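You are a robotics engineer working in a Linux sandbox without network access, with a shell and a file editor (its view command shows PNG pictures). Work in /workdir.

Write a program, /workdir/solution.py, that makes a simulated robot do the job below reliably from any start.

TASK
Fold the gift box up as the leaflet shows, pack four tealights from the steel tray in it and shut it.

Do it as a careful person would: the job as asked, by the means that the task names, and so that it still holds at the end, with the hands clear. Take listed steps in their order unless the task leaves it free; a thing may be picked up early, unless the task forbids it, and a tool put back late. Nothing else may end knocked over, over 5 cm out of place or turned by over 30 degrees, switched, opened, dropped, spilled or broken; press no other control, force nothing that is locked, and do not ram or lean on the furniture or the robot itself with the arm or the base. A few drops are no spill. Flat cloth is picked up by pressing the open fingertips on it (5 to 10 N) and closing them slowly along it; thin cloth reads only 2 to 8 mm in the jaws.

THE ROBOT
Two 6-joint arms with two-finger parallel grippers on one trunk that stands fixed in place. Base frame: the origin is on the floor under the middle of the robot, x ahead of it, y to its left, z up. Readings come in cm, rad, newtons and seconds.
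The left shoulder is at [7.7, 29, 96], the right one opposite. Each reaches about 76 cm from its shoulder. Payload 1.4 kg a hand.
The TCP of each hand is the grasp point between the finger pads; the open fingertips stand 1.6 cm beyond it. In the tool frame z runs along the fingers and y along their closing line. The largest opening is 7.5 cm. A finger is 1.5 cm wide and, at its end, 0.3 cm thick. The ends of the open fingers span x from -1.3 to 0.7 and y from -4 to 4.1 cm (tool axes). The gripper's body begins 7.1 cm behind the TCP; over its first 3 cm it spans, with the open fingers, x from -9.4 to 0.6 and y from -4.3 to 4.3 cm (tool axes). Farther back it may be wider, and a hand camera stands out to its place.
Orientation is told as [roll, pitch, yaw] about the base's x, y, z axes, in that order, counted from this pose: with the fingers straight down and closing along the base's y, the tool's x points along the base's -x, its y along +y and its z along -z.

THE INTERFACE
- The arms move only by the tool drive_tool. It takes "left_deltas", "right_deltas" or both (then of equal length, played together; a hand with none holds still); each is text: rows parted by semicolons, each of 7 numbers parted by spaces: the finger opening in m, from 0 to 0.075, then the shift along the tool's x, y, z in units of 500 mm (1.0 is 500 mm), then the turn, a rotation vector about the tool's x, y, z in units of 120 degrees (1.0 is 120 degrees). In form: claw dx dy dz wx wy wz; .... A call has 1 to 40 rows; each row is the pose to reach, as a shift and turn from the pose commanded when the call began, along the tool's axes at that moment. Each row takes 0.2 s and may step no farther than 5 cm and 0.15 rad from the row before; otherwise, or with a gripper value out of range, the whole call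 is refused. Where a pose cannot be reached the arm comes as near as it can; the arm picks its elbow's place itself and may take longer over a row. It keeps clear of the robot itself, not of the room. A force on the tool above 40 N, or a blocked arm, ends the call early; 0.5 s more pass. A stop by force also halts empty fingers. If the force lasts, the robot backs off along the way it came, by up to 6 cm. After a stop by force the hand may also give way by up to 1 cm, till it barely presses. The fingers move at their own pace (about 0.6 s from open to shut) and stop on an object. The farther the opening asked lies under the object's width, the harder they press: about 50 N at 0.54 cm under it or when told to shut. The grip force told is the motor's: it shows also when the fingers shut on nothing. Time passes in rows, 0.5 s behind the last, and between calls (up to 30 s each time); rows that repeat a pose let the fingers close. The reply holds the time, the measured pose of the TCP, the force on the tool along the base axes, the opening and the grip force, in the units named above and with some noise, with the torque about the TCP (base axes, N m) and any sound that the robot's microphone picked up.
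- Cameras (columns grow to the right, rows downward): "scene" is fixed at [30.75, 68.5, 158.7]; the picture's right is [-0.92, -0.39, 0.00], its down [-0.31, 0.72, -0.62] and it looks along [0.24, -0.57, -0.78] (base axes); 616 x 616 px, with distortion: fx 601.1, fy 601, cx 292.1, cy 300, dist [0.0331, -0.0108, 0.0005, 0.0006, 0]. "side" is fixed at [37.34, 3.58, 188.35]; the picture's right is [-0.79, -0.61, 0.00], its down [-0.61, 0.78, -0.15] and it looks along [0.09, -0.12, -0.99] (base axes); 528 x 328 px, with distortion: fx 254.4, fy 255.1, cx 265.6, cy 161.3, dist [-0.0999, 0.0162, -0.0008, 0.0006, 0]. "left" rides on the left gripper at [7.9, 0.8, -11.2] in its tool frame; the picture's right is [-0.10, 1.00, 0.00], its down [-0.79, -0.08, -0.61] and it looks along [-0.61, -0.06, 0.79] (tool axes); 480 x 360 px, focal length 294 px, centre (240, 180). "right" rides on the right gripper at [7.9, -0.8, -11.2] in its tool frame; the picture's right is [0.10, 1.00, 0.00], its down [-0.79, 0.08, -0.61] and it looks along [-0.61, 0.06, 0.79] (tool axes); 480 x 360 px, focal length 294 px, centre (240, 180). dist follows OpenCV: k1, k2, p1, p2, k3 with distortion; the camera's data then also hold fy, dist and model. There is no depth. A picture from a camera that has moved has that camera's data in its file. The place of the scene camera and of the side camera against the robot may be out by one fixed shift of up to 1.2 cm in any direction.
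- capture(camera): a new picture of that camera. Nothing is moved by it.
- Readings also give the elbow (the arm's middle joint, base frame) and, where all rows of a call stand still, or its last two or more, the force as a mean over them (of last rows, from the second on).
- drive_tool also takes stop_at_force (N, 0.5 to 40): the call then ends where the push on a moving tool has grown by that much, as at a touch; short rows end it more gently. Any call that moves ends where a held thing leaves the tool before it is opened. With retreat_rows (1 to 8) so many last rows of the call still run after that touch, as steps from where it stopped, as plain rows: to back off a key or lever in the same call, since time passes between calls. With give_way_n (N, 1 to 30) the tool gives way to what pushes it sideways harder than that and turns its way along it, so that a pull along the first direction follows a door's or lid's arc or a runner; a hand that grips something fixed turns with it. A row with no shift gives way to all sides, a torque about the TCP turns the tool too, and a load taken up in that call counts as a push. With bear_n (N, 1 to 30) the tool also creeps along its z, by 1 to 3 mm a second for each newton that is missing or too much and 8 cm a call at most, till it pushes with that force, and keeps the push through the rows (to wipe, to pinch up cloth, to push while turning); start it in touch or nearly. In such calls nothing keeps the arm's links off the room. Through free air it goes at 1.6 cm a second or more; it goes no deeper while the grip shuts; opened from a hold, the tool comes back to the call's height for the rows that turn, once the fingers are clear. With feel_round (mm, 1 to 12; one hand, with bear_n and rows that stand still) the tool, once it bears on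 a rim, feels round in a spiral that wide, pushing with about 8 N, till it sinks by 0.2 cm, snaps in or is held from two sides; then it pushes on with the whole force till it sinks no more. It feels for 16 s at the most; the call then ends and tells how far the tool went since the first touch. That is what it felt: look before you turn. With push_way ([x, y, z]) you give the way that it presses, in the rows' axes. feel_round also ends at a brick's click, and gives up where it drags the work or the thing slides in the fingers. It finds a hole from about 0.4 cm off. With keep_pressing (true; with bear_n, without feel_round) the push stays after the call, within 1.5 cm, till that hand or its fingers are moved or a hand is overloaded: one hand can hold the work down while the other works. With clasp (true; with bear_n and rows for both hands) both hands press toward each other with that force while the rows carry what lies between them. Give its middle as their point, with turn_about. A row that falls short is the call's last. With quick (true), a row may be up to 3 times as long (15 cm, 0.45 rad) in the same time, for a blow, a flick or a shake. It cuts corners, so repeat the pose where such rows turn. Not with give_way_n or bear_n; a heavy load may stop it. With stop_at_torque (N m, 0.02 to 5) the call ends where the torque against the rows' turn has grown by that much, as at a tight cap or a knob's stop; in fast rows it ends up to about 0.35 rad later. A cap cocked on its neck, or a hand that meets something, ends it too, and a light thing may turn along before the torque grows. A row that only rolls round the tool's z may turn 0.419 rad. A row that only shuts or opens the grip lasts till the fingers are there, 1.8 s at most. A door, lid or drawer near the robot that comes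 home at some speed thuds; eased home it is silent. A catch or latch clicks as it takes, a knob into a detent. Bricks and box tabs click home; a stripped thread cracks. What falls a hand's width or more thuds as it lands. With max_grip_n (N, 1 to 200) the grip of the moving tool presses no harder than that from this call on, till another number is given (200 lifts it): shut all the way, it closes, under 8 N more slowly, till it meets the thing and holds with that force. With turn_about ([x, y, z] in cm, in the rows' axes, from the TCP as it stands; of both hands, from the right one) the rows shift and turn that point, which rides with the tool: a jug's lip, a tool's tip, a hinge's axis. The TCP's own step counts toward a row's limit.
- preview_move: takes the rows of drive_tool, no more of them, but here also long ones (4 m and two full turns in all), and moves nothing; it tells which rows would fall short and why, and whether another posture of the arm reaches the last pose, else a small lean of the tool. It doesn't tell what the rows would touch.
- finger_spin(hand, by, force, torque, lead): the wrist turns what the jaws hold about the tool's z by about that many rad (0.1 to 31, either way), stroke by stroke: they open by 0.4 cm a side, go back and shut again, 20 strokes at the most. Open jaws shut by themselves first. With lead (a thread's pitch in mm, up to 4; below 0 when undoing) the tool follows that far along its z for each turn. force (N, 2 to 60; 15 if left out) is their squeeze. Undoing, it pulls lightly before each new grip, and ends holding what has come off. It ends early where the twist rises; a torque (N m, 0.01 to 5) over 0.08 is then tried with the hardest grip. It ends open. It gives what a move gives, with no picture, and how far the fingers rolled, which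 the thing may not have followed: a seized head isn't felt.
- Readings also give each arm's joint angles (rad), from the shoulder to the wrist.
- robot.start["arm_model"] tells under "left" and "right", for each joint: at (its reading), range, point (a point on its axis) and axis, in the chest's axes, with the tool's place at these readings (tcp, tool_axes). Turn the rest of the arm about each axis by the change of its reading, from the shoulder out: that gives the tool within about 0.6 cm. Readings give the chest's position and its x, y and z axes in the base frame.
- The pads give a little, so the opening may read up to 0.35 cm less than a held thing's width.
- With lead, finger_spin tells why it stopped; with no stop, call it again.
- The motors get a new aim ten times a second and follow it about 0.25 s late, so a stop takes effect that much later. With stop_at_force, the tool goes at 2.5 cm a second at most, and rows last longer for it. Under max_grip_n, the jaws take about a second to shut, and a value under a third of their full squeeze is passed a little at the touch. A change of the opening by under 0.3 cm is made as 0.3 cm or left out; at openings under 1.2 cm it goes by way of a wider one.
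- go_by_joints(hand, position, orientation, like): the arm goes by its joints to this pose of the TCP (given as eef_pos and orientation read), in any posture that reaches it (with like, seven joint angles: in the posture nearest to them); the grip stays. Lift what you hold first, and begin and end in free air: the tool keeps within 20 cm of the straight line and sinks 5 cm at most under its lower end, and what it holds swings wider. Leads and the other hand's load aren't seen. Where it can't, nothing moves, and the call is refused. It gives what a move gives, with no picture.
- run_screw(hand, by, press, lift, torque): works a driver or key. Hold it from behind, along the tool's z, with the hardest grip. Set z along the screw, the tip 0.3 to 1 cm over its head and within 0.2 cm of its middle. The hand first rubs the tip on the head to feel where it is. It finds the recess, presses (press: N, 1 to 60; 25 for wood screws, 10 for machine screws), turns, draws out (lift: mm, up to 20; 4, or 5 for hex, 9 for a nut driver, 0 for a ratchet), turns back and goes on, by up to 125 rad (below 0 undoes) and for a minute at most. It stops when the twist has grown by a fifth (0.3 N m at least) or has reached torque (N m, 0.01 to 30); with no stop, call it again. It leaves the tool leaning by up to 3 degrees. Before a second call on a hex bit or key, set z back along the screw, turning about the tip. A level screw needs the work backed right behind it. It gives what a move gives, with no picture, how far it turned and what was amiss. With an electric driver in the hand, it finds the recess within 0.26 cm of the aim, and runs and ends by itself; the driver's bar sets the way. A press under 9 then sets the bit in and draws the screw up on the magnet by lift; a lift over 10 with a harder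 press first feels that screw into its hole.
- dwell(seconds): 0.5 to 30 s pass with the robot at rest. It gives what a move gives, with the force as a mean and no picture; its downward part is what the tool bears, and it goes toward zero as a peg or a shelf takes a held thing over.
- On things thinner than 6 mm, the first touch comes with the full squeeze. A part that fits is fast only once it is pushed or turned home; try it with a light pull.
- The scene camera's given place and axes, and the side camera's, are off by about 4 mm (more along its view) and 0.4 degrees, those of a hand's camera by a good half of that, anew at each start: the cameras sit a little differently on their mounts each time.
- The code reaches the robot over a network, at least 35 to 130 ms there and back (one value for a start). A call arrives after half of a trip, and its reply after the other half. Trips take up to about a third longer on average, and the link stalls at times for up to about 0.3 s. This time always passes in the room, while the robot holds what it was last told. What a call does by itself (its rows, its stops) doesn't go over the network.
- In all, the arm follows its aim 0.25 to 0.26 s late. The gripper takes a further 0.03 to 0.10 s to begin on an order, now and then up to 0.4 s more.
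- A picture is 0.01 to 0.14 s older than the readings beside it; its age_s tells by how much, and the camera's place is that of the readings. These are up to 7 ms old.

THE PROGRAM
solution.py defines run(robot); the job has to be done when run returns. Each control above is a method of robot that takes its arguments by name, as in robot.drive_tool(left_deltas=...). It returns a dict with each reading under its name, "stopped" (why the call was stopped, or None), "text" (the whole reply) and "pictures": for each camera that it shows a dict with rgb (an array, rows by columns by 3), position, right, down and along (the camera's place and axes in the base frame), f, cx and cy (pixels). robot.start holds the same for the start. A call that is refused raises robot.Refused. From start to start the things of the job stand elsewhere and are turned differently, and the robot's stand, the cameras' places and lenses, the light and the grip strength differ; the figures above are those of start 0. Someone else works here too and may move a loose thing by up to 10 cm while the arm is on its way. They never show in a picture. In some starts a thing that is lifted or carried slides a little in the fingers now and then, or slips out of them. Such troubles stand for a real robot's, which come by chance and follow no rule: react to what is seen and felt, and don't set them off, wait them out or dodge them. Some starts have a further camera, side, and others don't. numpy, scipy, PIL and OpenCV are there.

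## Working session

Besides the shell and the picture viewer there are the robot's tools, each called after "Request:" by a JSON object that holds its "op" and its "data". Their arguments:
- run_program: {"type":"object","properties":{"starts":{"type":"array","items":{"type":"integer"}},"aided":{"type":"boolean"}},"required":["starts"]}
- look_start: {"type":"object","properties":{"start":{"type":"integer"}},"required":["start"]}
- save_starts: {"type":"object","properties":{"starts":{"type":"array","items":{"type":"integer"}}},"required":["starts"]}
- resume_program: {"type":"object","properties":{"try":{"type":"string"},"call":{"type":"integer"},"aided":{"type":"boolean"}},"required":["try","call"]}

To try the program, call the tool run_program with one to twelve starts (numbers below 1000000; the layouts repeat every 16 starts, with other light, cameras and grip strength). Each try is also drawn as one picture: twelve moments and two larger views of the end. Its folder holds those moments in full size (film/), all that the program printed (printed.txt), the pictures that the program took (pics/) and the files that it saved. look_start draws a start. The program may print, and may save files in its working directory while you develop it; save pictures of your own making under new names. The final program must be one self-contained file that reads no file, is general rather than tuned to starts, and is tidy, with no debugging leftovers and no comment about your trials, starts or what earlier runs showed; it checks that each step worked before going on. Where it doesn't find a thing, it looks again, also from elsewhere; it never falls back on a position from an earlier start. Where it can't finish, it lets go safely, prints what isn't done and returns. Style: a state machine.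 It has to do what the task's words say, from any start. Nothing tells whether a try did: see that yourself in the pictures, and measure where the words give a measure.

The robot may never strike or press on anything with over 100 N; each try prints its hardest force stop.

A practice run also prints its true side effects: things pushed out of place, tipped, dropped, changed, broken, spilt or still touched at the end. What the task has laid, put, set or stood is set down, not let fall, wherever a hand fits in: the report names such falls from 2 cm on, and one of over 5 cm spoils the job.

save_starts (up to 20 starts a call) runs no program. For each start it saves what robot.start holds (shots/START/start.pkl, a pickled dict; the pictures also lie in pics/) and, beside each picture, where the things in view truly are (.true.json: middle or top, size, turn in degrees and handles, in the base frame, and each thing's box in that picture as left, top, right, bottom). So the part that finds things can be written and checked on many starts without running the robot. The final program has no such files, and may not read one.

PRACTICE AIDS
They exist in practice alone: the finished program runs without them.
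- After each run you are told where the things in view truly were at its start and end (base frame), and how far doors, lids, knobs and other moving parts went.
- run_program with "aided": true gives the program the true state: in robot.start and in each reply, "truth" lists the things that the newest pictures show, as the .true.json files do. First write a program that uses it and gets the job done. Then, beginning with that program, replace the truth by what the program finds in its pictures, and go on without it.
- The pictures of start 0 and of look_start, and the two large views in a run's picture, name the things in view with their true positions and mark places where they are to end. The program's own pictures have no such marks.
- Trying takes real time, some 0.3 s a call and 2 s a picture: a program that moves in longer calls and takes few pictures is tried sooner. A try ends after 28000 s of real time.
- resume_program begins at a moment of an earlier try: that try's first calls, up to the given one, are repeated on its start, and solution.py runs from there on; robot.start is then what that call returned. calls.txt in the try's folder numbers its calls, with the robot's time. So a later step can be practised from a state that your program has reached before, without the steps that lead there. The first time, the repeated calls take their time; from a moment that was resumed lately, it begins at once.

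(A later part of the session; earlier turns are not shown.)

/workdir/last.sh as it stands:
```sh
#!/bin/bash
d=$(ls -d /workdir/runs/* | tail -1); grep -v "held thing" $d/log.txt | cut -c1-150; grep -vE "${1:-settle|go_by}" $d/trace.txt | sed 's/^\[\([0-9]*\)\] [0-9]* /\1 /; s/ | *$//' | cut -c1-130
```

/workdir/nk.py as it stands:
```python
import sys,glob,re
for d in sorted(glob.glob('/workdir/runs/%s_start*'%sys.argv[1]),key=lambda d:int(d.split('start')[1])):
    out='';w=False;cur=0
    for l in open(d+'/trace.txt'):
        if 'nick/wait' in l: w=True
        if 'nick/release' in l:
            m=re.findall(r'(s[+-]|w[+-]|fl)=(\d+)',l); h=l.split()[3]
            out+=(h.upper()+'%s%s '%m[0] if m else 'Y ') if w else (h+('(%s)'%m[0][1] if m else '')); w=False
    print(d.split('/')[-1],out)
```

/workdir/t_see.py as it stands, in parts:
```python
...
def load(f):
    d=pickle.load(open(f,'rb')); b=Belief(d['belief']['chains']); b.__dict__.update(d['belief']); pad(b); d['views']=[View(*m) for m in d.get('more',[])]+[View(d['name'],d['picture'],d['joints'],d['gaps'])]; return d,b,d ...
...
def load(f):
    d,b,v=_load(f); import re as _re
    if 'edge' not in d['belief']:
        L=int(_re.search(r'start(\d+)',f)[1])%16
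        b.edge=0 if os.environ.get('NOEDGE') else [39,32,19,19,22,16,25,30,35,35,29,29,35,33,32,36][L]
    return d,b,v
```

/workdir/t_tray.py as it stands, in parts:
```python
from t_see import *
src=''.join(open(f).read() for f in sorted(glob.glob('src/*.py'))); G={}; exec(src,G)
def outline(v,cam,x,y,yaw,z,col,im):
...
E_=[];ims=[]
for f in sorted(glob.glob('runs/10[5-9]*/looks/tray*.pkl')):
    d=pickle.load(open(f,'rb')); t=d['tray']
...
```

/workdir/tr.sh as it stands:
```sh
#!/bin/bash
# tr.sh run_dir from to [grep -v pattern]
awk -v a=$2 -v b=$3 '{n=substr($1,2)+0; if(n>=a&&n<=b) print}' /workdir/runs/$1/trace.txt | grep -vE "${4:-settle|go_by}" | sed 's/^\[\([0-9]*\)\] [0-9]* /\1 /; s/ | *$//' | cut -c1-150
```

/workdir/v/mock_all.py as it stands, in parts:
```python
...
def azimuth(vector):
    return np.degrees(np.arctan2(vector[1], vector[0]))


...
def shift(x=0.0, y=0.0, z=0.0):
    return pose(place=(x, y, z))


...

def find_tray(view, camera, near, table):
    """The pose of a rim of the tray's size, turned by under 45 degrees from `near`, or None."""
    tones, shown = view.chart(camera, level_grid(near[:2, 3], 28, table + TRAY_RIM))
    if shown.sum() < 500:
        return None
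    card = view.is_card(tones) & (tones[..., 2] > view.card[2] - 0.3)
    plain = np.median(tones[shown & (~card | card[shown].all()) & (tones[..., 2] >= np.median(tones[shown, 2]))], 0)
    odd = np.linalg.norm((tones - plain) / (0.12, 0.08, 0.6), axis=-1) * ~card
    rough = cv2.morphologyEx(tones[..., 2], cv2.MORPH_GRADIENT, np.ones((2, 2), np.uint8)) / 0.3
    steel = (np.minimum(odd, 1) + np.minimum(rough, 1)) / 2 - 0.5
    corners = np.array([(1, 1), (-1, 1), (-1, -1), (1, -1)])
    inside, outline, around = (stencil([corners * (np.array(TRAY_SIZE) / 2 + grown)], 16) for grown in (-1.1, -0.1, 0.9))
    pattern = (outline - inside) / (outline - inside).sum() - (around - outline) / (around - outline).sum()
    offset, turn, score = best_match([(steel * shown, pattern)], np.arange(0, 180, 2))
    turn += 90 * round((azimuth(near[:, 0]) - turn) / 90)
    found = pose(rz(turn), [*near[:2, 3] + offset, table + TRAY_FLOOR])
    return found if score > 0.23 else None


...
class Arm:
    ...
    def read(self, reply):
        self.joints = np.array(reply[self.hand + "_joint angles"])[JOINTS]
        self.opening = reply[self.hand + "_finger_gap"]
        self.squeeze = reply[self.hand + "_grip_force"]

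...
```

```bash
cd /workdir && ./tr.sh 117_start50 676 692 "look" | cut -c1-120; ./tr.sh 117_start50 936 974 "look" | cut -c1-120;  grep -h -B1 "tray None" runs/117*/log.txt | grep -v "^--" | head -30 | cut -c1-100 | awk '!s[$3$4$5$6]++'
```

```text
676 tray_is_aside/slide_tray r 3.7,-26.4,10.5 err 0.5,0.1,0.1 g3.5 N0 F2
677 approach/swing go_by r -3.1,-29.9,24.5 err -6.3,-3.4,14.2 g3.5 N0 F1
678 locate_tray/approach r -4.7,-29.8,23.7 err -0.2,-0.0,-0.1 g0.0 N38 F1
680 approach/swing go_by r -0.7,-25.1,15.4 err 3.7,4.7,-8.4 g0.0 N38 F5
681 slide_tray/approach r 0.9,-25.1,15.4 err 0.1,-0.1,0.0 g0.0 N38 F5
683 tray_is_aside/slide_tray r 2.7,-25.0,3.4 err -0.6,0.0,0.0 g4.5 N0 F2
684 slide_tray/settle r 3.9,-25.0,3.6 err 0.7,0.0,0.2 g4.5 N0 F3
685 slide_tray/settle r 3.2,-25.0,3.4 err -0.1,0.0,0.0 g4.5 N0 F2
686 tray_is_aside/slide_tray r 3.1,-25.0,0.1 err -0.1,0.1,1.2 g4.5 N0 F11
687 tray_is_aside/slide_tray r 3.1,-25.0,0.4 err -0.1,0.0,0.0 g4.5 N0 F3
688 slide_tray/grip r 3.2,-25.2,0.4 err -0.1,-0.2,0.0 g0.2 N55 F2
689 tray_is_aside/slide_tray r 3.4,-26.3,0.4 err -0.3,0.2,0.0 g0.2 N55 F6
690 slide_tray/settle r 3.7,-26.5,0.3 err -0.1,0.1,-0.1 g0.2 N55 F5
691 slide_tray/grip r 4.2,-26.7,0.4 err 0.4,-0.1,0.0 g3.5 N0 F3
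692 tray_is_aside/slide_tray r 4.1,-26.5,10.4 err 0.4,0.1,0.1 g3.5 N0 F1
937 park/swing go_by l -3.1,47.7,23.7 err -3.3,22.2,1.7 g7.5 N0 F5
938 approach/swing go_by r 2.3,-27.4,24.3 err 1.6,-14.6,12.3 g0.0 N42 F2
939 locate_tray/approach r 0.8,-27.2,24.3 err -0.0,0.0,-0.1 g0.0 N42 F2
941 approach/swing go_by r 2.4,-24.0,15.8 err 1.6,3.3,-8.7 g0.0 N41 F2
942 slide_tray/approach r 3.4,-24.3,15.5 err 0.2,0.1,0.1 g0.0 N42 F3
944 return_tray/slide_tray r 5.4,-24.5,3.4 err -0.6,-0.1,-0.0 g4.5 N0 F1
945 slide_tray/settle r 6.6,-24.5,3.6 err 0.7,-0.0,0.2 g4.5 N0 F2
946 slide_tray/settle r 6.1,-24.5,3.6 err 0.2,-0.0,0.2 g4.5 N0 F2
947 return_tray/slide_tray r 5.9,-24.5,0.3 err -0.0,-0.0,1.4 g4.5 N0 F2
948 recover/let_go r 5.9,-24.5,0.3 err 0.0,-0.0,0.0 g6.5 N0 F2
949 let_go/rise r 6.4,-24.6,11.0 err 0.5,-0.1,0.0 g6.5 N0 F2
950 approach/swing go_by r 2.1,-27.3,24.4 err -3.8,-2.8,13.4 g6.5 N0 F2
951 locate_tray/approach r 1.2,-26.8,24.4 err -0.2,0.0,0.0 g0.0 N42 F3
953 approach/swing go_by r 2.7,-23.4,16.1 err 1.3,3.4,-8.3 g0.0 N42 F1
954 slide_tray/approach r 3.4,-23.7,15.6 err 0.1,0.1,0.2 g0.0 N42 F2
956 return_tray/slide_tray r 5.7,-24.4,3.3 err -0.5,0.1,-0.1 g4.5 N0 F1
957 slide_tray/settle r 6.5,-24.3,3.4 err 0.3,0.1,0.0 g4.5 N0 F4
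958 slide_tray/settle r 6.3,-24.4,3.5 err 0.0,0.1,0.1 g4.5 N0 F3
959 return_tray/slide_tray r 6.1,-24.4,0.1 err -0.1,0.0,1.2 g4.5 N0 F8
960 return_tray/slide_tray r 6.1,-24.5,0.3 err -0.1,-0.0,0.0 g4.5 N0 F2
961 slide_tray/grip r 6.2,-24.5,0.4 err -0.0,-0.1,0.1 g0.2 N55 F3
962 return_tray/slide_tray r 1.3,-17.8,0.5 err 0.9,-0.1,0.3 g0.2 N55 F4
963 slide_tray/settle r 1.1,-17.8,0.4 err 0.7,-0.0,0.2 g0.2 N55 F7
964 slide_tray/settle r 1.0,-17.8,0.4 err 0.6,-0.1,0.2 g0.2 N55 F8
965 slide_tray/grip r 0.5,-17.6,0.4 err 0.0,0.2,0.1 g3.5 N0 F7
966 return_tray/slide_tray r 1.0,-17.9,10.5 err 0.6,-0.1,0.2 g3.5 N0 F2
967 approach/swing go_by r -8.1,-25.4,24.4 err -8.6,-7.6,14.1 g3.5 N0 F1
968 locate_tray/approach r -9.2,-25.2,24.3 err -0.1,0.1,-0.1 g0.0 N38 F4
970 approach/swing go_by r -7.3,-5.0,25.8 err 1.8,20.3,1.4 g0.0 N38 F6
971 check/approach r -6.9,-5.0,25.8 err -0.1,0.1,0.0 g7.5 N0 F5
973 finish/let_go r -7.7,-5.5,25.8 err 0.0,0.0,0.0 g7.5 N0 F4
974 park/swing go_by r -8.2,-29.8,23.9 err -0.5,-24.3,-1.9 g7.5 N0 F5
[646] tray 38.3 -40.0 0 true ([38.7, -40.3], 179.0)
[649] tray None true ([38.7, -40.3], 179.0)
== return_tray (call 832, t 1319, real 1518)
[835] tray None true ([45.7, -40.3], 90.0)
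== return_tray (call 632, t 974, real 1147)
[636] tray None true ([45.4, -39.8], -89.0)
```

View /workdir/runs/117_start50/film.png

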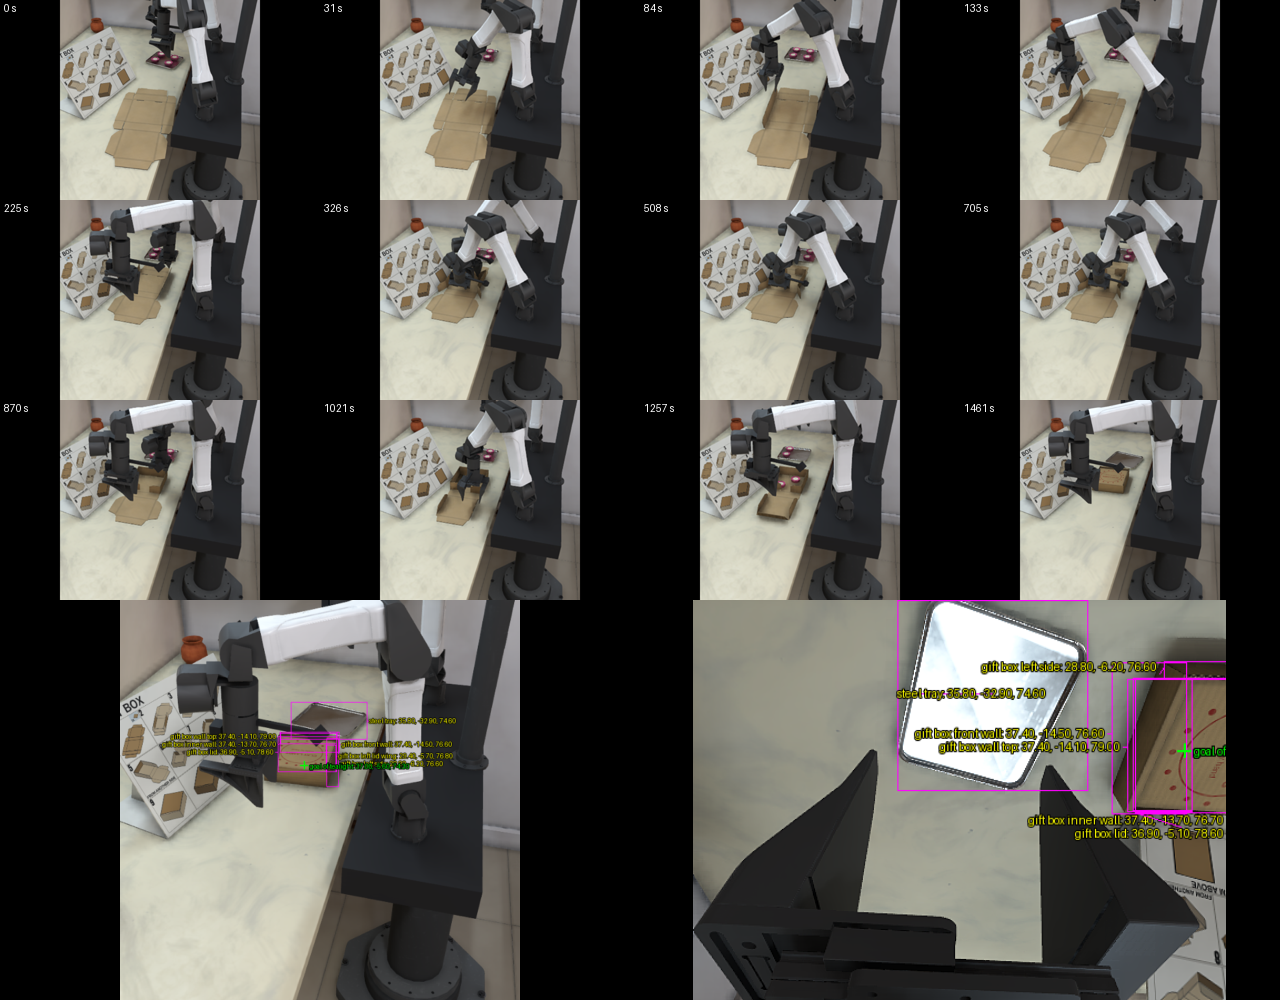

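```bash
cd /workdir && cat > t_tray2.py <<'EOF'
from t_see import *
src=''.join(open(f).read() for f in sorted(glob.glob('src/*.py'))); G={}; exec(src.replace('return found if score > ','return found, score, '),G)
R=[]
for f in sorted(glob.glob('runs/10[5-9]*/looks/tray*.pkl')+glob.glob('runs/11*/looks/tray*.pkl')):
    d=pickle.load(open(f,'rb')); t=d['tray']
    if not t: continue
    v=G['View'](d['name'],d['picture'],None,None); r=G['find_tray'](v,d['camera'],d['near'],d['table'])
    if r is None: continue
    m,s=r[:2]
    tag=f[5:8]+'_'+f.split('start')[1].replace('/looks/tray','_')[:-4]
    e=[*(m[:2,3]-t['centre'][:2]),(azimuth(m[:,0])-t['yaw']+45)%90-45]
    r=G['find_tray'](v,d['camera'],shift(t['centre'][0],t['centre'][1]+29,74),d['table']) if d['camera'][2,3]>108 else None
    R.append((tag,s,*e,0 if r is None else r[1]))
S=np.array([r[1:] for r in R]); print(len(R),'score pct',np.percentile(S[:,0],[0,2,5,25,50,90]).round(2),'false pct',np.percentile(S[S[:,4]>0,4],[50,90,99,100]).round(2),'rms',np.sqrt((S[:,1:4]**2).mean(0)).round(2))
for r in R:
    if r[1]<0.27 or np.hypot(r[2],r[3])>1.7 or abs(r[4])>5: print(r[0],np.round(r[1:],2))
EOF
python t_tray2.py
```

```text
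Traceback (most recent call last):
  File "/workdir/t_tray2.py", line 2, in <module>
    src=''.join(open(f).read() for f in sorted(glob.glob('src/*.py'))); G={}; exec(src.replace('return found if score > ','return found, score, '),G)
                                                                              ~~~~^^^^^^^^^^^^^^^^^^^^^^^^^^^^^^^^^^^^^^^^^^^^^^^^^^^^^^^^^^^^^^^^^^^
  File "<string>", line 555
    return found, score, 0.23 else None
                              ^^^^
SyntaxError: invalid syntax
```

```bash
cd /workdir && sed -i "s/'return found if score > ','return found, score, '/'return found if score > ','return (found, score) if 9 > '/" t_tray2.py && python t_tray2.py
```

```text
307 score pct [0.19 0.21 0.27 0.32 0.36 0.43] false pct [0.1  0.12 0.24 0.29] rms [0.5  0.65 1.26]
107_0_802 [ 0.27 -0.02  0.76  0.    0.  ]
107_25_644 [ 0.27 -0.04  0.41  0.    0.11]
107_26_650 [ 0.26 -0.42  0.57  2.    0.  ]
109_45_596 [0.29 0.69 1.86 1.   0.1 ]
117_50_634 [0.37 0.99 1.54 1.   0.08]
117_50_653 [0.27 1.26 3.07 0.   0.  ]
117_50_726 [0.37 1.57 1.11 0.   0.1 ]
117_51_669 [ 0.24 -0.07  0.62  1.    0.  ]
117_53_649 [0.2  0.13 1.32 1.   0.  ]
117_53_656 [ 0.2  -0.37  0.82  5.    0.  ]
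117_53_660 [ 0.25 -0.37  0.32  1.    0.1 ]
117_53_663 [ 0.21 -0.37  0.82  5.    0.  ]
117_53_670 [ 0.21 -0.37  0.82  5.    0.  ]
117_53_677 [ 0.2  -0.37  0.82  5.    0.  ]
117_53_684 [ 0.2  -0.37  0.82  5.    0.  ]
117_53_691 [ 0.22 -0.37  0.82  5.    0.  ]
117_54_835 [0.19 0.61 0.31 0.   0.13]
117_55_673 [0.23 0.49 0.84 1.   0.11]
117_57_430 [ 0.25  1.17  1.62 -1.    0.09]
117_57_636 [ 0.23  0.73  0.89 -1.    0.1 ]
117_57_642 [ 0.26  0.23 -0.11 -1.    0.  ]
numpy/_core/fromnumeric.py:3860: RuntimeWarning: Mean of empty slice.
  return _methods._mean(a, axis=axis, dtype=dtype,
numpy/_core/_methods.py:136: RuntimeWarning: invalid value encountered in divide
  ret = um.true_divide(
```

```bash
cd /workdir && for s in 49 50 52 58; do echo "## $s"; grep "raise_front_wall/lift_front" runs/117_start$s/trace.txt | sed 's/raise_front_wall.lift_front//' | cut -c1-110 | sed -n '1,14p'; done; python nk.py 117
```

```text
## 49
[217] 357  l 0.3,-16.2,2.9 err 0.3,0.0,0.2 g7.5 N0 F2 | 
[219] 359  l 0.8,-16.2,-0.3 err 0.8,0.0,-0.5 g7.5 N0 F10 |  | 41.7 6.5 -179
[220] 363  l 0.6,-14.2,3.6 err 0.6,0.2,-0.4 g7.5 N3 F6 | fr=10 in=8 rim=9 | 41.7 6.5 -180
[221] 368  l -0.1,-17.4,2.6 err -0.1,-0.2,-0.1 g7.5 N0 F6 | fr=1 in=1 rim=1 | 41.8 6.5 -180
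[222] 371  l 0.1,-16.2,3.7 err 0.1,0.3,-0.3 g7.5 N2 F5 | fr=3
[223] 373  l -0.1,-13.0,9.1 err -0.1,0.5,0.6 g7.5 N0 F7 | fr=0
[225] 378  l -0.4,-16.2,11.1 err -0.4,0.4,-0.0 g7.5 N0 F3 |  | 41.8 6.5 -179
[233] 385  l 0.3,-16.3,2.8 err 0.3,-0.0,0.1 g7.5 N0 F2 | 
[236] 389  l 0.8,-16.1,-0.3 err 0.8,0.1,-0.5 g7.5 N0 F11 | 
[237] 393  l 0.7,-13.9,3.6 err 0.7,0.5,-0.4 g7.5 N0 F6 | fr=11 in=9 rim=10 | 41.9 6.6 -179
[238] 397  l -0.3,-17.4,2.5 err -0.3,-0.2,-0.1 g7.5 N0 F5 | fr=1 in=1 rim=1
[239] 401  l 0.1,-16.1,3.8 err 0.1,0.4,-0.2 g7.5 N0 F5 | fr=3
[240] 402  l -0.1,-13.0,9.1 err -0.1,0.6,0.5 g7.5 N0 F6 | fr=0
[242] 407  l -0.3,-16.1,11.1 err -0.3,0.5,-0.0 g7.5 N0 F2 | 
## 50
[220] 355  r -0.2,-16.1,2.8 err -0.2,0.1,0.1 g7.5 N0 F3 | 
[221] 357  r -0.5,-16.2,-0.3 err -0.5,0.1,-0.5 g7.5 N0 F10 | 
[222] 361  r -0.4,-14.2,3.6 err -0.4,0.2,-0.4 g7.5 N0 F5 | fr=10 in=9 rim=10
[223] 365  r 0.3,-17.5,2.6 err 0.3,-0.3,-0.0 g7.5 N0 F4 | fr=1 in=1 rim=1
[224] 369  r -0.0,-15.7,4.5 err -0.0,0.9,0.4 g7.5 N0 F5 | 
[225] 370  r -0.0,-12.9,9.6 err -0.0,0.7,1.1 g7.5 N0 F5 | 
[227] 375  r 0.4,-16.1,11.5 err 0.4,0.5,0.4 g7.5 N0 F2 | 
[235] 383  r 0.1,-16.3,2.9 err 0.1,-0.1,0.2 g7.5 N0 F2 | 
[236] 384  r -0.6,-16.3,-0.2 err -0.6,-0.0,-0.4 g7.5 N0 F10 | 
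[237] 389  r -0.4,-13.8,3.9 err -0.4,0.6,-0.2 g7.5 N1 F6 | fr=12 in=9 rim=10
[238] 393  r 0.2,-17.4,2.5 err 0.2,-0.3,-0.2 g7.5 N0 F5 | fr=1 in=1 rim=1
[239] 397  r -0.2,-15.3,4.7 err -0.2,1.2,0.6 g7.5 N0 F4 |  | 39.5 -6.0 -2
[240] 398  r 0.1,-12.9,9.7 err 0.1,0.7,1.2 g7.5 N0 F5 | 
[242] 403  r 0.2,-15.9,11.5 err 0.2,0.6,0.4 g7.5 N0 F3 | 
## 52
[215] 342  l 0.5,-16.3,2.9 err 0.5,-0.1,0.2 g7.5 N0 F2 | 
[217] 345  l 0.6,-16.2,-0.0 err 0.6,0.0,-0.2 g7.5 N0 F10 | 
[218] 349  l 0.5,-14.1,3.9 err 0.5,0.3,-0.4 g7.5 N1 F6 | fr=11 in=9 rim=10
[219] 353  l -0.3,-17.6,2.9 err -0.3,-0.4,-0.0 g7.5 N0 F6 | fr=1 in=1 rim=1
[220] 356  l -0.1,-15.3,4.8 err -0.1,1.3,0.5 g7.5 N0 F5 |  | 39.6 6.8 -179
[221] 358  l -0.0,-12.8,9.5 err -0.0,0.7,1.0 g7.5 N0 F6 | 
[223] 363  l -0.4,-16.1,11.4 err -0.4,0.4,0.2 g7.5 N0 F3 | 
[231] 370  l 0.6,-16.3,2.8 err 0.6,-0.0,0.1 g7.5 N0 F2 | 
[233] 373  l 0.6,-16.2,-0.0 err 0.6,-0.0,-0.2 g7.4 N0 F12 | 
[234] 377  l 0.6,-14.0,3.9 err 0.6,0.4,-0.3 g7.5 N3 F5 | fr=11 in=9 rim=10
[235] 381  l -0.2,-17.5,2.8 err -0.2,-0.3,-0.1 g7.5 N0 F4 | fr=1 in=1 rim=1
[236] 384  l -0.0,-15.2,4.9 err -0.0,1.3,0.6 g7.5 N0 F5 | 
[237] 386  l 0.2,-12.7,9.5 err 0.2,0.8,1.0 g7.5 N0 F5 | 
[239] 391  l -0.5,-16.1,11.5 err -0.5,0.5,0.3 g7.5 N0 F3 | 
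## 58
[206] 357  l 0.5,-16.3,2.7 err 0.5,-0.1,0.0 g7.5 N0 F1 | 
[209] 361  l 0.6,-16.2,-0.4 err 0.6,0.1,-0.6 g7.5 N0 F10 | 
[210] 365  l 0.6,-14.0,3.5 err 0.6,0.4,-0.4 g7.5 N3 F5 | fr=10 in=8 rim=9
[211] 369  l -0.3,-17.5,2.5 err -0.3,-0.3,-0.1 g7.5 N0 F5 | fr=1 in=1 rim=1
[212] 373  l 0.0,-15.0,4.6 err 0.0,1.5,0.7 g7.5 N0 F5 |  | 39.1 5.9 179
[213] 375  l -0.0,-12.8,9.5 err -0.0,0.8,0.9 g7.5 N0 F5 | 
[215] 380  l -0.3,-16.1,11.4 err -0.3,0.4,0.3 g7.5 N0 F3 | 
[223] 388  l 0.4,-16.2,2.6 err 0.4,0.0,-0.1 g7.5 N0 F1 | 
[225] 391  l 0.5,-16.2,-0.3 err 0.5,-0.0,-0.5 g7.5 N0 F9 | 
[226] 395  l 0.5,-13.9,3.6 err 0.5,0.5,-0.3 g7.5 N0 F5 | fr=11 in=8 rim=9
[227] 399  l -0.2,-17.4,2.5 err -0.2,-0.3,-0.1 g7.5 N0 F5 | fr=1 in=1 rim=1
[228] 403  l 0.0,-15.1,4.7 err 0.0,1.5,0.7 g7.5 N0 F5 |  | 39.2 5.9 179
[229] 405  l -0.1,-12.8,9.5 err -0.1,0.8,1.0 g7.5 N0 F5 | 
[231] 410  l -0.4,-16.4,11.4 err -0.4,0.2,0.3 g7.5 N0 F4 | 
117_start48 Ls+11 Ls+22 Ls-23 rRw-26 Rw+17 Rfl23 
117_start49 Ls+19 Ls-23 Rw-24 Rw+14 Rw+28 Rfl24 
117_start50 Ls+24 Rs-19 Lw+24 Lw-23 Lfl24 
117_start51 Ls-23 Ls+21 Rw-24 Rw+23 Rfl23 Rfl39 
117_start52 Ls-23 Ls+20 rRw-24 Rw+22 Rfl24 
117_start53 lllllLs-19 Ls+22 Rw-19 Rw+23 Rfl23 
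117_start54 Ls-23 lLs+16 rrrrrrrrrrrrRw-25 rrRw+20 Rfl23 
117_start55 ll(7)Ls+26 l(6)Ls-27 rRw-34 rRw+28 Rfl23 
117_start56 Ls+13 Ls+26 llLs-23 Rw-23 Rw+16 Rw+30 Rfl24 
117_start57 Ls+14 l(25)Ls-23 Rw-24 Rw+18 Rfl23 
117_start58 Ls+18 Ls-24 Rw-24 Rw+20 Rfl24 
117_start59 l(6)lLs+33 l(6)Ls-28 Rw-23 Rw+23 Rfl23 
```

```bash
cd /workdir && sed -n '/== raise_lid/,/== make_room/p' runs/117_start51/log.txt | cut -c1-170;  ./tr.sh 117_start51 566 646 "look|approach|settle|survey" | cut -c1-140
```

```text
== raise_lid (call 558, t 882, real 1034)
[562] hold_front le 81/73 x1 box -0.1 0.3 -1 z0.4 | fe-=96~12(90)*
[569] lift_by_wing ri 127/125 x1 box 0.0 0.0 -0 z0.4 | fe-=96~12(90)*
[584] lift_by_wing ri 140/146 x4 box 0.0 0.1 0 z0.4 | bk=11~2(15?) fe-=96~12(90)*
== raise_lid (call 586, t 920, real 1101)
[590] stop_front le 109/96 x1 box 0.1 0.0 -0 z0.4 | fr=91~1(90) fe-=96~12(90)*
[595] sweep_lid ri 135/145 x1 box 0.1 0.0 -0 z0.4 | fe-=96~12(90)*
[600] sweep_lid ri 72/71 x10 LOST box 0.1 -0.1 -0 z0.4 | lid=2~2(13)* fe-=96~12(90)*
TROUBLE Lost the box is not where it was in raise_lid/sweep_lid/look
[606] survey/<genexpr> sc 78/158 x2 LOST box 1.6 -15.7 12 z0.4 | lid=2~2(12)* fe-=96~12(90)*
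[607] survey/<genexpr> si 115/262 x2 LOST box 1.6 -15.7 12 z0.4 | bk=13~2(39)* lid=2~2(12)*
[608] survey/<genexpr> le 178/162 x2 box 0.4 0.3 -1 z0.4 | bk=15~2(39)* lid=1~2(12)*
[609] survey/<genexpr> ri 80/157 x2 LOST box 0.4 0.3 -1 z0.4 | bk=15~2(39)* lid=1~2(12)*
[612] survey/<genexpr> sc 145/221 x2 box 0.5 -0.0 2 z0.4 | rim=97~7(81)* bk=20~1(39?) lid=5~2(12)*
[613] survey/<genexpr> si 155/233 x2 box 0.4 -0.1 2 z0.4 | lid=5~2(12)*
[614] survey/<genexpr> le 35/43 x2 box 0.4 -0.0 2 z0.4 | lid=5~2(12)*
[615] survey/<genexpr> ri 1/56 x2 LOST box 0.4 -0.0 2 z0.4 | lid=5~2(12)*
== raise_lid (call 615, t 956, real 1146)
[619] hold_front le 74/64 x1 box 0.2 -0.0 1 z0.4 | bk=36~4(39) lid=10~8(12?)
[625] lift_by_wing ri 2/29 x2 LOST box 0.4 -0.2 2 z0.4 | lid=10~8(54)* fl=49~3(114)*
TROUBLE Lost the box is not where it was in raise_lid/lift_by_wing/look
[632] survey/<genexpr> sc 270/216 x1 box 0.3 -0.1 -0 z0.4 | lid=34~2(26)* fl=59~2(66)*
[633] survey/<genexpr> si 280/224 x1 box 0.3 -0.1 0 z0.4 | rim=92~7(81) in=96~8(98) lid=33~2(26)* fl=59~2(66)*
[634] survey/<genexpr> le 243/195 x1 box 0.3 -0.1 0 z0.4 | lid=33~2(26)* fl=60~2(66)*
[635] survey/<genexpr> ri 88/80 x1 box 0.3 -0.0 0 z0.3 | lid=32~1(26)*
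== raise_lid (call 635, t 978, real 1176)
== shut_lid (call 635, t 978, real 1176)
[639] stop_front le 95/95 x1 box 0.2 -0.1 0 z0.3 |
[644] shut_lid ri 53/55 x1 box 0.1 0.0 0 z0.3 |
== raise_lid (call 644, t 989, real 1184)
== shut_lid (call 644, t 989, real 1184)
[652] close_lid le 68/66 x3 box -0.0 -0.1 0 z0.3 | bk=91~1(90) lid=64~2(64)
[662] close_lid le 74/67 x1 box -0.1 0.1 1 z0.3 | lid=88~5(95)* fl=64~6(85)* s-=96~2(91)
== shut_lid (call 662, t 1017, real 1223)
== make_room (call 662, t 1017, real 1223)
566 raise_lid/hold_front l -4.1,-8.2,1.3 err -0.1,0.1,-0.2 g0.9 N27 F4 | in=99 | 37.4 6.3 -179
570 raise_lid/lift_by_wing r 7.7,18.7,2.1 err 0.2,0.2,0.1 g4.0 N0 F3
573 lift_by_wing/grip r 7.6,18.5,2.2 err 0.1,0.0,0.1 g0.2 N54 F2 |  | 37.5 6.3 -179
574 raise_lid/lift_by_wing r 7.7,17.6,4.9 err 0.2,0.4,-0.4 g0.3 N14 F7 | bk=12 fr=90 lid=-3 | 37.4 6.3 -179 tilt 2
575 raise_lid/lift_by_wing r 7.6,15.5,7.7 err 0.1,0.5,-0.2 g0.3 N14 F8 | bk=29 lid=-2 | 37.4 6.3 -179 tilt 3
576 raise_lid/lift_by_wing r 7.6,12.5,9.5 err 0.1,0.5,0.0 g0.3 N15 F9 | bk=49
577 lift_by_wing/wait dwell | w+=94
578 raise_lid/lift_by_wing r 7.4,15.8,6.3 err -0.1,-0.7,-0.0 g0.3 N14 F6 | bk=24 fr=90 lid=8 | 37.5 6.3 -179
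579 lift_by_wing/grip r 7.5,16.1,6.2 err -0.0,-0.4,-0.2 g4.0 N0 F5 | bk=15 lid=-2
580 raise_lid/lift_by_wing r 6.5,14.9,13.2 err -0.5,-0.4,-0.1 g4.0 N0 F3
585 raise_lid/let_go l -4.1,-8.0,1.4 err -0.0,0.1,-0.0 g2.9 N0 F1 | in=98
586 let_go/rise l -4.4,-8.0,12.4 err -0.3,0.1,-0.1 g2.9 N0 F3
587 park/swing go_by r 7.0,40.8,24.3 err 6.7,13.0,5.3 g7.5 N0 F3
591 raise_lid/stop_front l -0.1,-9.4,2.9 err -0.1,-0.2,-0.1 g0.0 N42 F2
596 raise_lid/sweep_lid r 0.4,24.7,5.5 err 0.4,-0.0,-0.1 g7.5 N0 F6
597 raise_lid/sweep_lid r 0.1,-1.5,18.3 err 0.1,0.1,0.3 g7.5 N0 F6 | lid=32 | 37.5 6.5 -179
598 sweep_lid/wait dwell
599 raise_lid/sweep_lid r -0.3,24.9,21.5 err -0.3,0.2,-0.0 g7.5 N0 F6 | lid=13
601 recover/let_go l -0.1,-9.3,2.9 err -0.0,-0.0,-0.0 g2.0 N0 F2 |  | 37.5 6.1 -179
602 let_go/rise l -0.6,-9.3,12.8 err -0.5,0.0,0.1 g2.0 N0 F2
603 recover/let_go r -0.1,25.0,21.6 err 0.0,0.0,-0.0 g7.5 N0 F6
616 park/swing go_by r 9.2,40.3,23.5 err 5.7,-0.2,-5.0 g7.5 N0 F4
620 raise_lid/hold_front l -3.7,-8.3,1.5 err 0.3,-0.0,0.0 g4.0 N0 F2
622 raise_lid/hold_front l -3.9,-8.2,1.5 err 0.1,0.1,-0.0 g0.9 N26 F3 | in=99 | 37.6 6.2 -179
626 recover/let_go l -3.8,-8.1,1.5 err 0.0,0.1,0.1 g2.9 N0 F1 | in=98
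627 let_go/rise l -3.9,-8.2,22.3 err -0.1,0.0,-0.2 g2.9 N0 F2 | bk=25 lid=53
628 recover/let_go r 5.8,12.6,17.5 err 0.0,0.5,0.3 g6.0 N0 F7 | bk=29 lid=44 fl=112 | 37.5 6.4 -179
629 let_go/rise r 5.7,12.2,22.4 err -0.1,0.0,-0.0 g6.0 N0 F6 | bk=38 lid=26 fl=66
636 park/swing go_by r 8.0,41.3,24.6 err 2.2,10.9,-3.9 g6.0 N0 F1
640 shut_lid/stop_front l -0.0,-9.6,2.9 err -0.0,-0.3,-0.1 g0.0 N38 F2
645 shut_lid/close_lid r 0.3,32.0,14.8 err 0.3,0.3,-0.2 g7.5 N0 F2
646 shut_lid/close_lid r 0.0,7.6,7.7 err 0.0,-0.1,0.1 g7.5 N0 F6 | bk=87 lid=41 be+=89
```

```bash
cd /workdir && wc -l src/*.py && cat src/h_job.py
```

```text
   174 src/a_geometry.py
   123 src/b_box.py
   258 src/c_pictures.py
   321 src/d_belief.py
   325 src/e_arms.py
   509 src/f_folding.py
   261 src/g_packing.py
   333 src/h_job.py
  2304 total


# ---------------------------------------------------------------- the state machine

SIDES, WINGS = ("side+", "side-"), ("wing+", "wing-")
PLACES = [np.array([x, y, WAX]) for y in (-2.7, 3.5) for x in (-3.1, 3.1)]  # in the box's frame
TEALIGHT = 5.2  # across, with a little room
TRAY_ASIDE = -39.5  # the y at which the tray is clear of the blank
NEAREST, FARTHEST = 38.8, 49  # of the box's x: room between the hand and the chest, and the arms' reach
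INSET = 15.3  # of the box from the table's edge, for a finger to stand before a flat panel
UPRIGHT = 86  # on a side wall that leans out farther, the ear stands too high for the rim
VISITS, TROUBLES = 24, 8  # in one state, before the job is given up


def free_place(lights):
    """In the box's frame: the place for one more tealight, and how far it is from the nearest of these."""
    def room(place):
        return min([np.linalg.norm(light - place) for light in lights] + [TEALIGHT + 0.6])

    def worth(place, nudge):
        return room(place + (*nudge, 0)) - 0.2 * np.linalg.norm(nudge)

    place, nudge = max(product(PLACES, product((0, -0.6, 0.6), repeat=2)), key=lambda pair: worth(*pair))
    return place + (*nudge, 0), room(place + (*nudge, 0))


def left_rim(tray):
    return tray[1, 3] + TRAY_HALF * np.abs(tray[1, :2]).sum()


class Job(Hands):
    """Each state is a method that does what the belief shows to be lacking, and returns the next."""

    def __init__(self, robot):
        super().__init__(robot)
        self.goal = self.front_hand = self.lid_hand = None
        self.place = self.front_stop = None
        self.presses, self.lifted = 0, False
        self.pushes = cycle((7, 7, 9))

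    # -- helpers

    def survey(self, turn):
        """Look over the table with all cameras until two of them agree on the box.
        What the last deed has done to the creases is left for a closer look."""
        belief = self.belief
        guesses, belief.guesses = belief.guesses, [{}]
        for x, y in ((42, 22), (46, 36), (36, 16)):
            for hand, sign in zip(HANDS, (1, -1)):
                self.rise(hand)
                self.parked.discard(hand)
                self.swing(hand, self.arms[hand].viewpoint(np.array([x, sign * y, belief.table]), 45))
            views = [self.view(name) for name in (*self.fixed_cameras, *HANDS)]
            belief.expect_box(belief.search(views, 36, turn), 1.5, 3)
            if sum(belief.see(view) for view in views) >= 2:
                belief.guesses = guesses
                return views
        belief.guesses = guesses
        raise Lost("the box is not to be seen")

    def recover(self, trouble):
        for hand in HANDS:
            if not self.holds_tealight(hand):
                with suppress(Stopped):
                    self.let_go(hand)
        if clearance(*[self.belief.arm_spheres(hand, arm.joints) for hand, arm in self.arms.items()]) < 5:
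            self.move_both({hand: [Stop(shift(y=4 * side_of(hand), z=1) @ arm.aimed_tip)]
                            for hand, arm in self.arms.items()})
        self.belief.expect_shift(0.6, 2)
        if isinstance(trouble, Lost):
            self.survey(32)
        self.keep_place(3)

    def raise_side(self, hinges, enough=UPRIGHT):
        cut = min((Section(arm, hinge, along) for arm in self.arms.values() for hinge in hinges
                   for along in (-4, 0, 4)), key=lambda cut: cut.awkwardness + 0.05 * abs(cut.along))
        self.fold_up(cut, WALL, enough)

    def work_at(self, place):
        self.work_place = place
        self.keep_place(2.2)

    def goal_beyond(self, x):
        return shift(max(0, min(x, FARTHEST) - self.goal[0, 3])) @ self.goal

    def far_and_near(self, hinges):
        return sorted(hinges, key=lambda hinge: -side_of(hinge) * self.goal[0, 0])

    def hold_for_front(self):
        if self.lid_hand not in self.holding:
            arm = self.arms[self.front_hand]
            cut = Section(arm, "front")
            busy = [self.ear_stop(arm, "front ear" + tag, fold) for tag in "+-" for fold in (0, 90, 150)]
            busy += [cut.stop((0, 1.5)), self.sweep_stop(cut, *self.SWEEP_WAY[-1])]
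            busy += [self.wall_section(arm, hinge).stop((2.5, 3.2)) for hinge in SIDES]
            self.hold_floor(self.lid_hand, [stop.tip for stop in busy])
        self.bear_down(self.lid_hand)

    def right_walls(self):
        for hinge in SIDES:
            if self.belief.angles[hinge] < UPRIGHT + 1:
                self.right_wall(self.front_hand, hinge)

    def tray_is_aside(self):
        """Whether the tray is seen to be clear of the blank; if it is not, it is slid aside."""
        self.locate_tray("right")
        if left_rim(self.tray) < TRAY_ASIDE + TRAY_HALF + 1.5:
            return True
        x, _, z = self.tray[:3, 3]
        square = rz(90 * round(azimuth(self.tray[:, 0]) / 90))
        self.slide_tray("right", pose(square, (np.clip(x, 39, 45), TRAY_ASIDE, z)))
        return False

    def lights_in_box(self):
        """The tealights that show when the right hand looks into the box, in the box's frame."""
        self.approach("right", self.arms["right"].viewpoint(self.belief.box[:3, 3], 35), 7)
        view = self.look("right")
        return [apply(inverse(self.belief.box), point) for point in self.tealights(view)]

    def spare_tealight(self):
        """One that stands outside the box: in the tray, or wherever it has got to."""
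        box, tray = self.belief.box, self.tray[:3, 3]
        for point in (tray, tray + (0, 12, 0), (tray + box[:3, 3]) / 2, box[:3, 3] - (0, 10, 0),
                      tray - (10, 0, 0), tray + (8, 0, 0)):
            self.approach("right", self.arms["right"].viewpoint(point, 36), 7)
            lights = [light for light in self.tealights(self.view("right"))
                      if np.abs(apply(inverse(box), light)[:2]).max() > HALF_LENGTH]
            if lights:
                return min(lights, key=self.arms["right"].radius)
        raise Failed("no more tealights are to be seen")

    def lid_is_shut(self):
        back, lid = self.back_angles()
        return back > 80 and back + lid > 173

    # -- states

    def find_things(self):
        belief = self.belief
        self.park("right")
        views = self.survey(180)
        lights = [light for view in views for light in view.find_tealights(belief.camera(view)[0], belief.table + WAX)]
        self.tray = shift(*np.median(lights, 0)) if lights else shift(belief.box[0, 3], -22, belief.table)
        # The box is worked on between the arms, its lid to one side, no farther out than the blank lay.
        lid_right = belief.box[1, 1] < 0
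        self.front_hand, self.lid_hand = HANDS if lid_right else HANDS[::-1]
        ahead = np.concatenate([apply(belief.box, panel.corners)[:, 0] for panel in PANELS.values()])
        belief.edge = ahead.min()
        x = np.clip(min(ahead.min() + 9, ahead.max() - 10.5), 37.7, 41.5)
        self.goal = pose(rz(180 * lid_right), (x, 6 if lid_right else -4.5, belief.table))
        return self.move_tray_aside

    def move_tray_aside(self):
        return self.raise_first_side if self.tray_is_aside() else self.move_tray_aside

    def raise_first_side(self):
        """Far enough to serve as a handle."""
        self.raise_side([hinge for hinge in SIDES if self.belief.angles[hinge] > 8] or SIDES, 55)
        return self.raise_far_side

    def raise_far_side(self):
        hinge = self.far_and_near(SIDES)[0]
        if self.belief.angles[hinge] < UPRIGHT:
            self.work_at(shift(y=22 - self.goal[1, 3]) @ self.goal)
            self.raise_side([hinge])
        return self.raise_near_side

    def raise_near_side(self):
        hinge = self.far_and_near(SIDES)[1]
        if self.belief.angles[hinge] < 54:
            self.work_at(self.goal_beyond(max(NEAREST, self.belief.edge + INSET)))
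            self.raise_side([hinge], 55)
        self.work_at(self.goal_beyond(NEAREST))
        if self.belief.angles[hinge] < UPRIGHT:
            self.raise_side([hinge])
        return self.fold_front_ears

    def fold_front_ears(self):
        self.keep_place(2.2)
        self.hold_for_front()
        for tag in "+-":
            if self.belief.angles["front ear" + tag] < 70:
                self.fold_ear(self.front_hand, "front ear" + tag, 70)
        self.right_walls()
        if min(self.belief.angles["front ear" + tag] for tag in "+-") < 66:
            return self.fold_front_ears
        return self.raise_front_wall

    def raise_front_wall(self):
        front, roll = self.front_angles()
        if front > 35 and roll > 20:
            return self.roll_front_wall
        self.hold_for_front()
        if on_inner_wall(front, roll, INNER_WALL)[1] < 1.0:
            self.lift_front(self.front_hand, next(self.pushes))
        else:
            self.sweep_front(self.front_hand)
        return self.raise_front_wall

    def roll_front_wall(self):
        front, roll = self.front_angles()
        rolled = front > 82 and roll > 165
        if rolled and (self.clicks >= 2 or self.presses >= 2):
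            return self.fold_back_ears
        self.hold_for_front()
        if rolled:
            self.press_front_home(self.front_hand)
            self.presses += 1
        else:
            self.right_walls()
            self.tuck_front(self.front_hand)
        return self.roll_front_wall

    def fold_back_ears(self):
        self.holding.clear()
        self.work_at(self.goal)
        self.hold_front(self.front_hand)
        for tag in "+-":
            if self.belief.angles["back ear" + tag] < 76:
                self.fold_ear(self.lid_hand, "back ear" + tag, 76)
        self.let_go(self.front_hand)
        return self.raise_wings

    def raise_wings(self):
        for hinge, place in zip(self.far_and_near(WINGS), (self.goal, self.goal_beyond(self.belief.edge + INSET))):
            if self.belief.angles[hinge] < 86:
                self.work_at(place)
                self.fold_up(Section(self.arms[self.lid_hand], hinge, 22.5), WING, 86)
        return self.raise_flap

    def raise_flap(self):
        if not self.tray_is_aside():
            return self.raise_flap
        end = apply(self.goal, PANELS["flap"].corners)[:, 1].min()
        self.work_at(shift(y=max(0, left_rim(self.tray) + 4.2 - end)) @ self.goal)  # room for a finger
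        # Only the spring of this crease keeps the lid shut, so it is not laid over.
        self.fold_up(Section(self.arms[self.lid_hand], "flap", aside=2.5), FLAP, 44, 110, 0.5)
        return self.pack

    def pack(self):
        if not self.holds_tealight("right"):
            lights = [light for light in self.lights_in_box() if np.abs(light[:2]).max() < HALF_LENGTH]
            if len(lights) >= 4:
                return self.raise_lid
            self.place, room = free_place(lights)
            if room > TEALIGHT:
                light = self.spare_tealight()
            else:  # one has slipped and stands in the way
                lights.sort(key=lambda light: np.abs(light[:2]).min())
                light, self.place = apply(self.belief.box, lights[0]), free_place(lights[1:])[0]
            self.take_tealight("right", light)
        self.set_tealight("right", self.place)
        return self.pack

    def raise_lid(self):
        back, lid = self.back_angles()
        if back > 33:
            return self.shut_lid
        if self.lifted and on_lid(back, lid, LID)[1] > 1.5:
            self.lifted = False
            self.front_stop = self.stop_front(self.front_hand)
            self.sweep_lid(self.lid_hand)
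        else:
            self.hold_front(self.front_hand, 4)
            self.lift_by_wing(self.lid_hand)
            self.let_go(self.front_hand)
            self.lifted = True
        return self.raise_lid

    def shut_lid(self):
        if self.lid_is_shut():
            return self.make_room
        if self.front_hand not in self.holding:
            self.front_stop = self.stop_front(self.front_hand)
            self.approach(self.lid_hand, self.lid_section(self.lid_hand).stop((-21, 22), 15).tip, 7.5)
            self.look(self.lid_hand)
            return self.raise_lid
        self.close_lid(self.lid_hand, self.front_stop)
        return self.shut_lid

    def make_room(self):
        self.work_place = None
        if self.tray_home is None:
            return self.check
        lack = left_rim(self.tray_home) + 2 + HALF_LENGTH - self.belief.box[1, 3]
        if lack < 0:
            return self.return_tray
        self.push_box("right", lack + 2)
        return self.make_room

    def return_tray(self):
        self.locate_tray("right")
        distance, angle = apart(self.tray, self.tray_home)
        if distance < 2.5 and np.degrees(angle) < 12:
            return self.check
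        self.slide_tray("right", self.tray_home)
        return self.return_tray

    def check(self):
        self.expect_back((90, 92), (80, 75), (65, 55), (50, 50))
        self.approach("right", self.arms["right"].viewpoint(self.belief.box[:3, 3], 42), 7.5)
        self.look("right")
        return self.finish if self.lid_is_shut() else self.shut_lid

    def finish(self):
        """Stand down what is still held and take the hands clear."""
        for hand in HANDS:
            with suppress(Failed, self.robot.Refused):
                if self.holds_tealight(hand):
                    self.carry_tealight(hand, self.taken_from)
                    self.stand_tealight(hand, self.taken_from)
                self.let_go(hand)
        for hand in HANDS:
            with suppress(Failed, self.robot.Refused):
                self.park(hand)


def run(robot):
    job = Job(robot)
    state, trouble, visits, troubles = job.find_things, None, Counter(), Counter()
    while state is not None:
        visits[state] += 1
        if visits[state] > VISITS or troubles[state] > TROUBLES:
            name = state.__name__.replace("_", " ")
            print(f"Not done: {name} and what follows ({trouble or 'it does not hold'}).")
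            state, trouble = job.finish, None
        try:
            if trouble is not None:
                job.recover(trouble)
            state, trouble = state(), None
        except (Failed, robot.Refused) as error:
            trouble = error
            troubles[state] += 1
```

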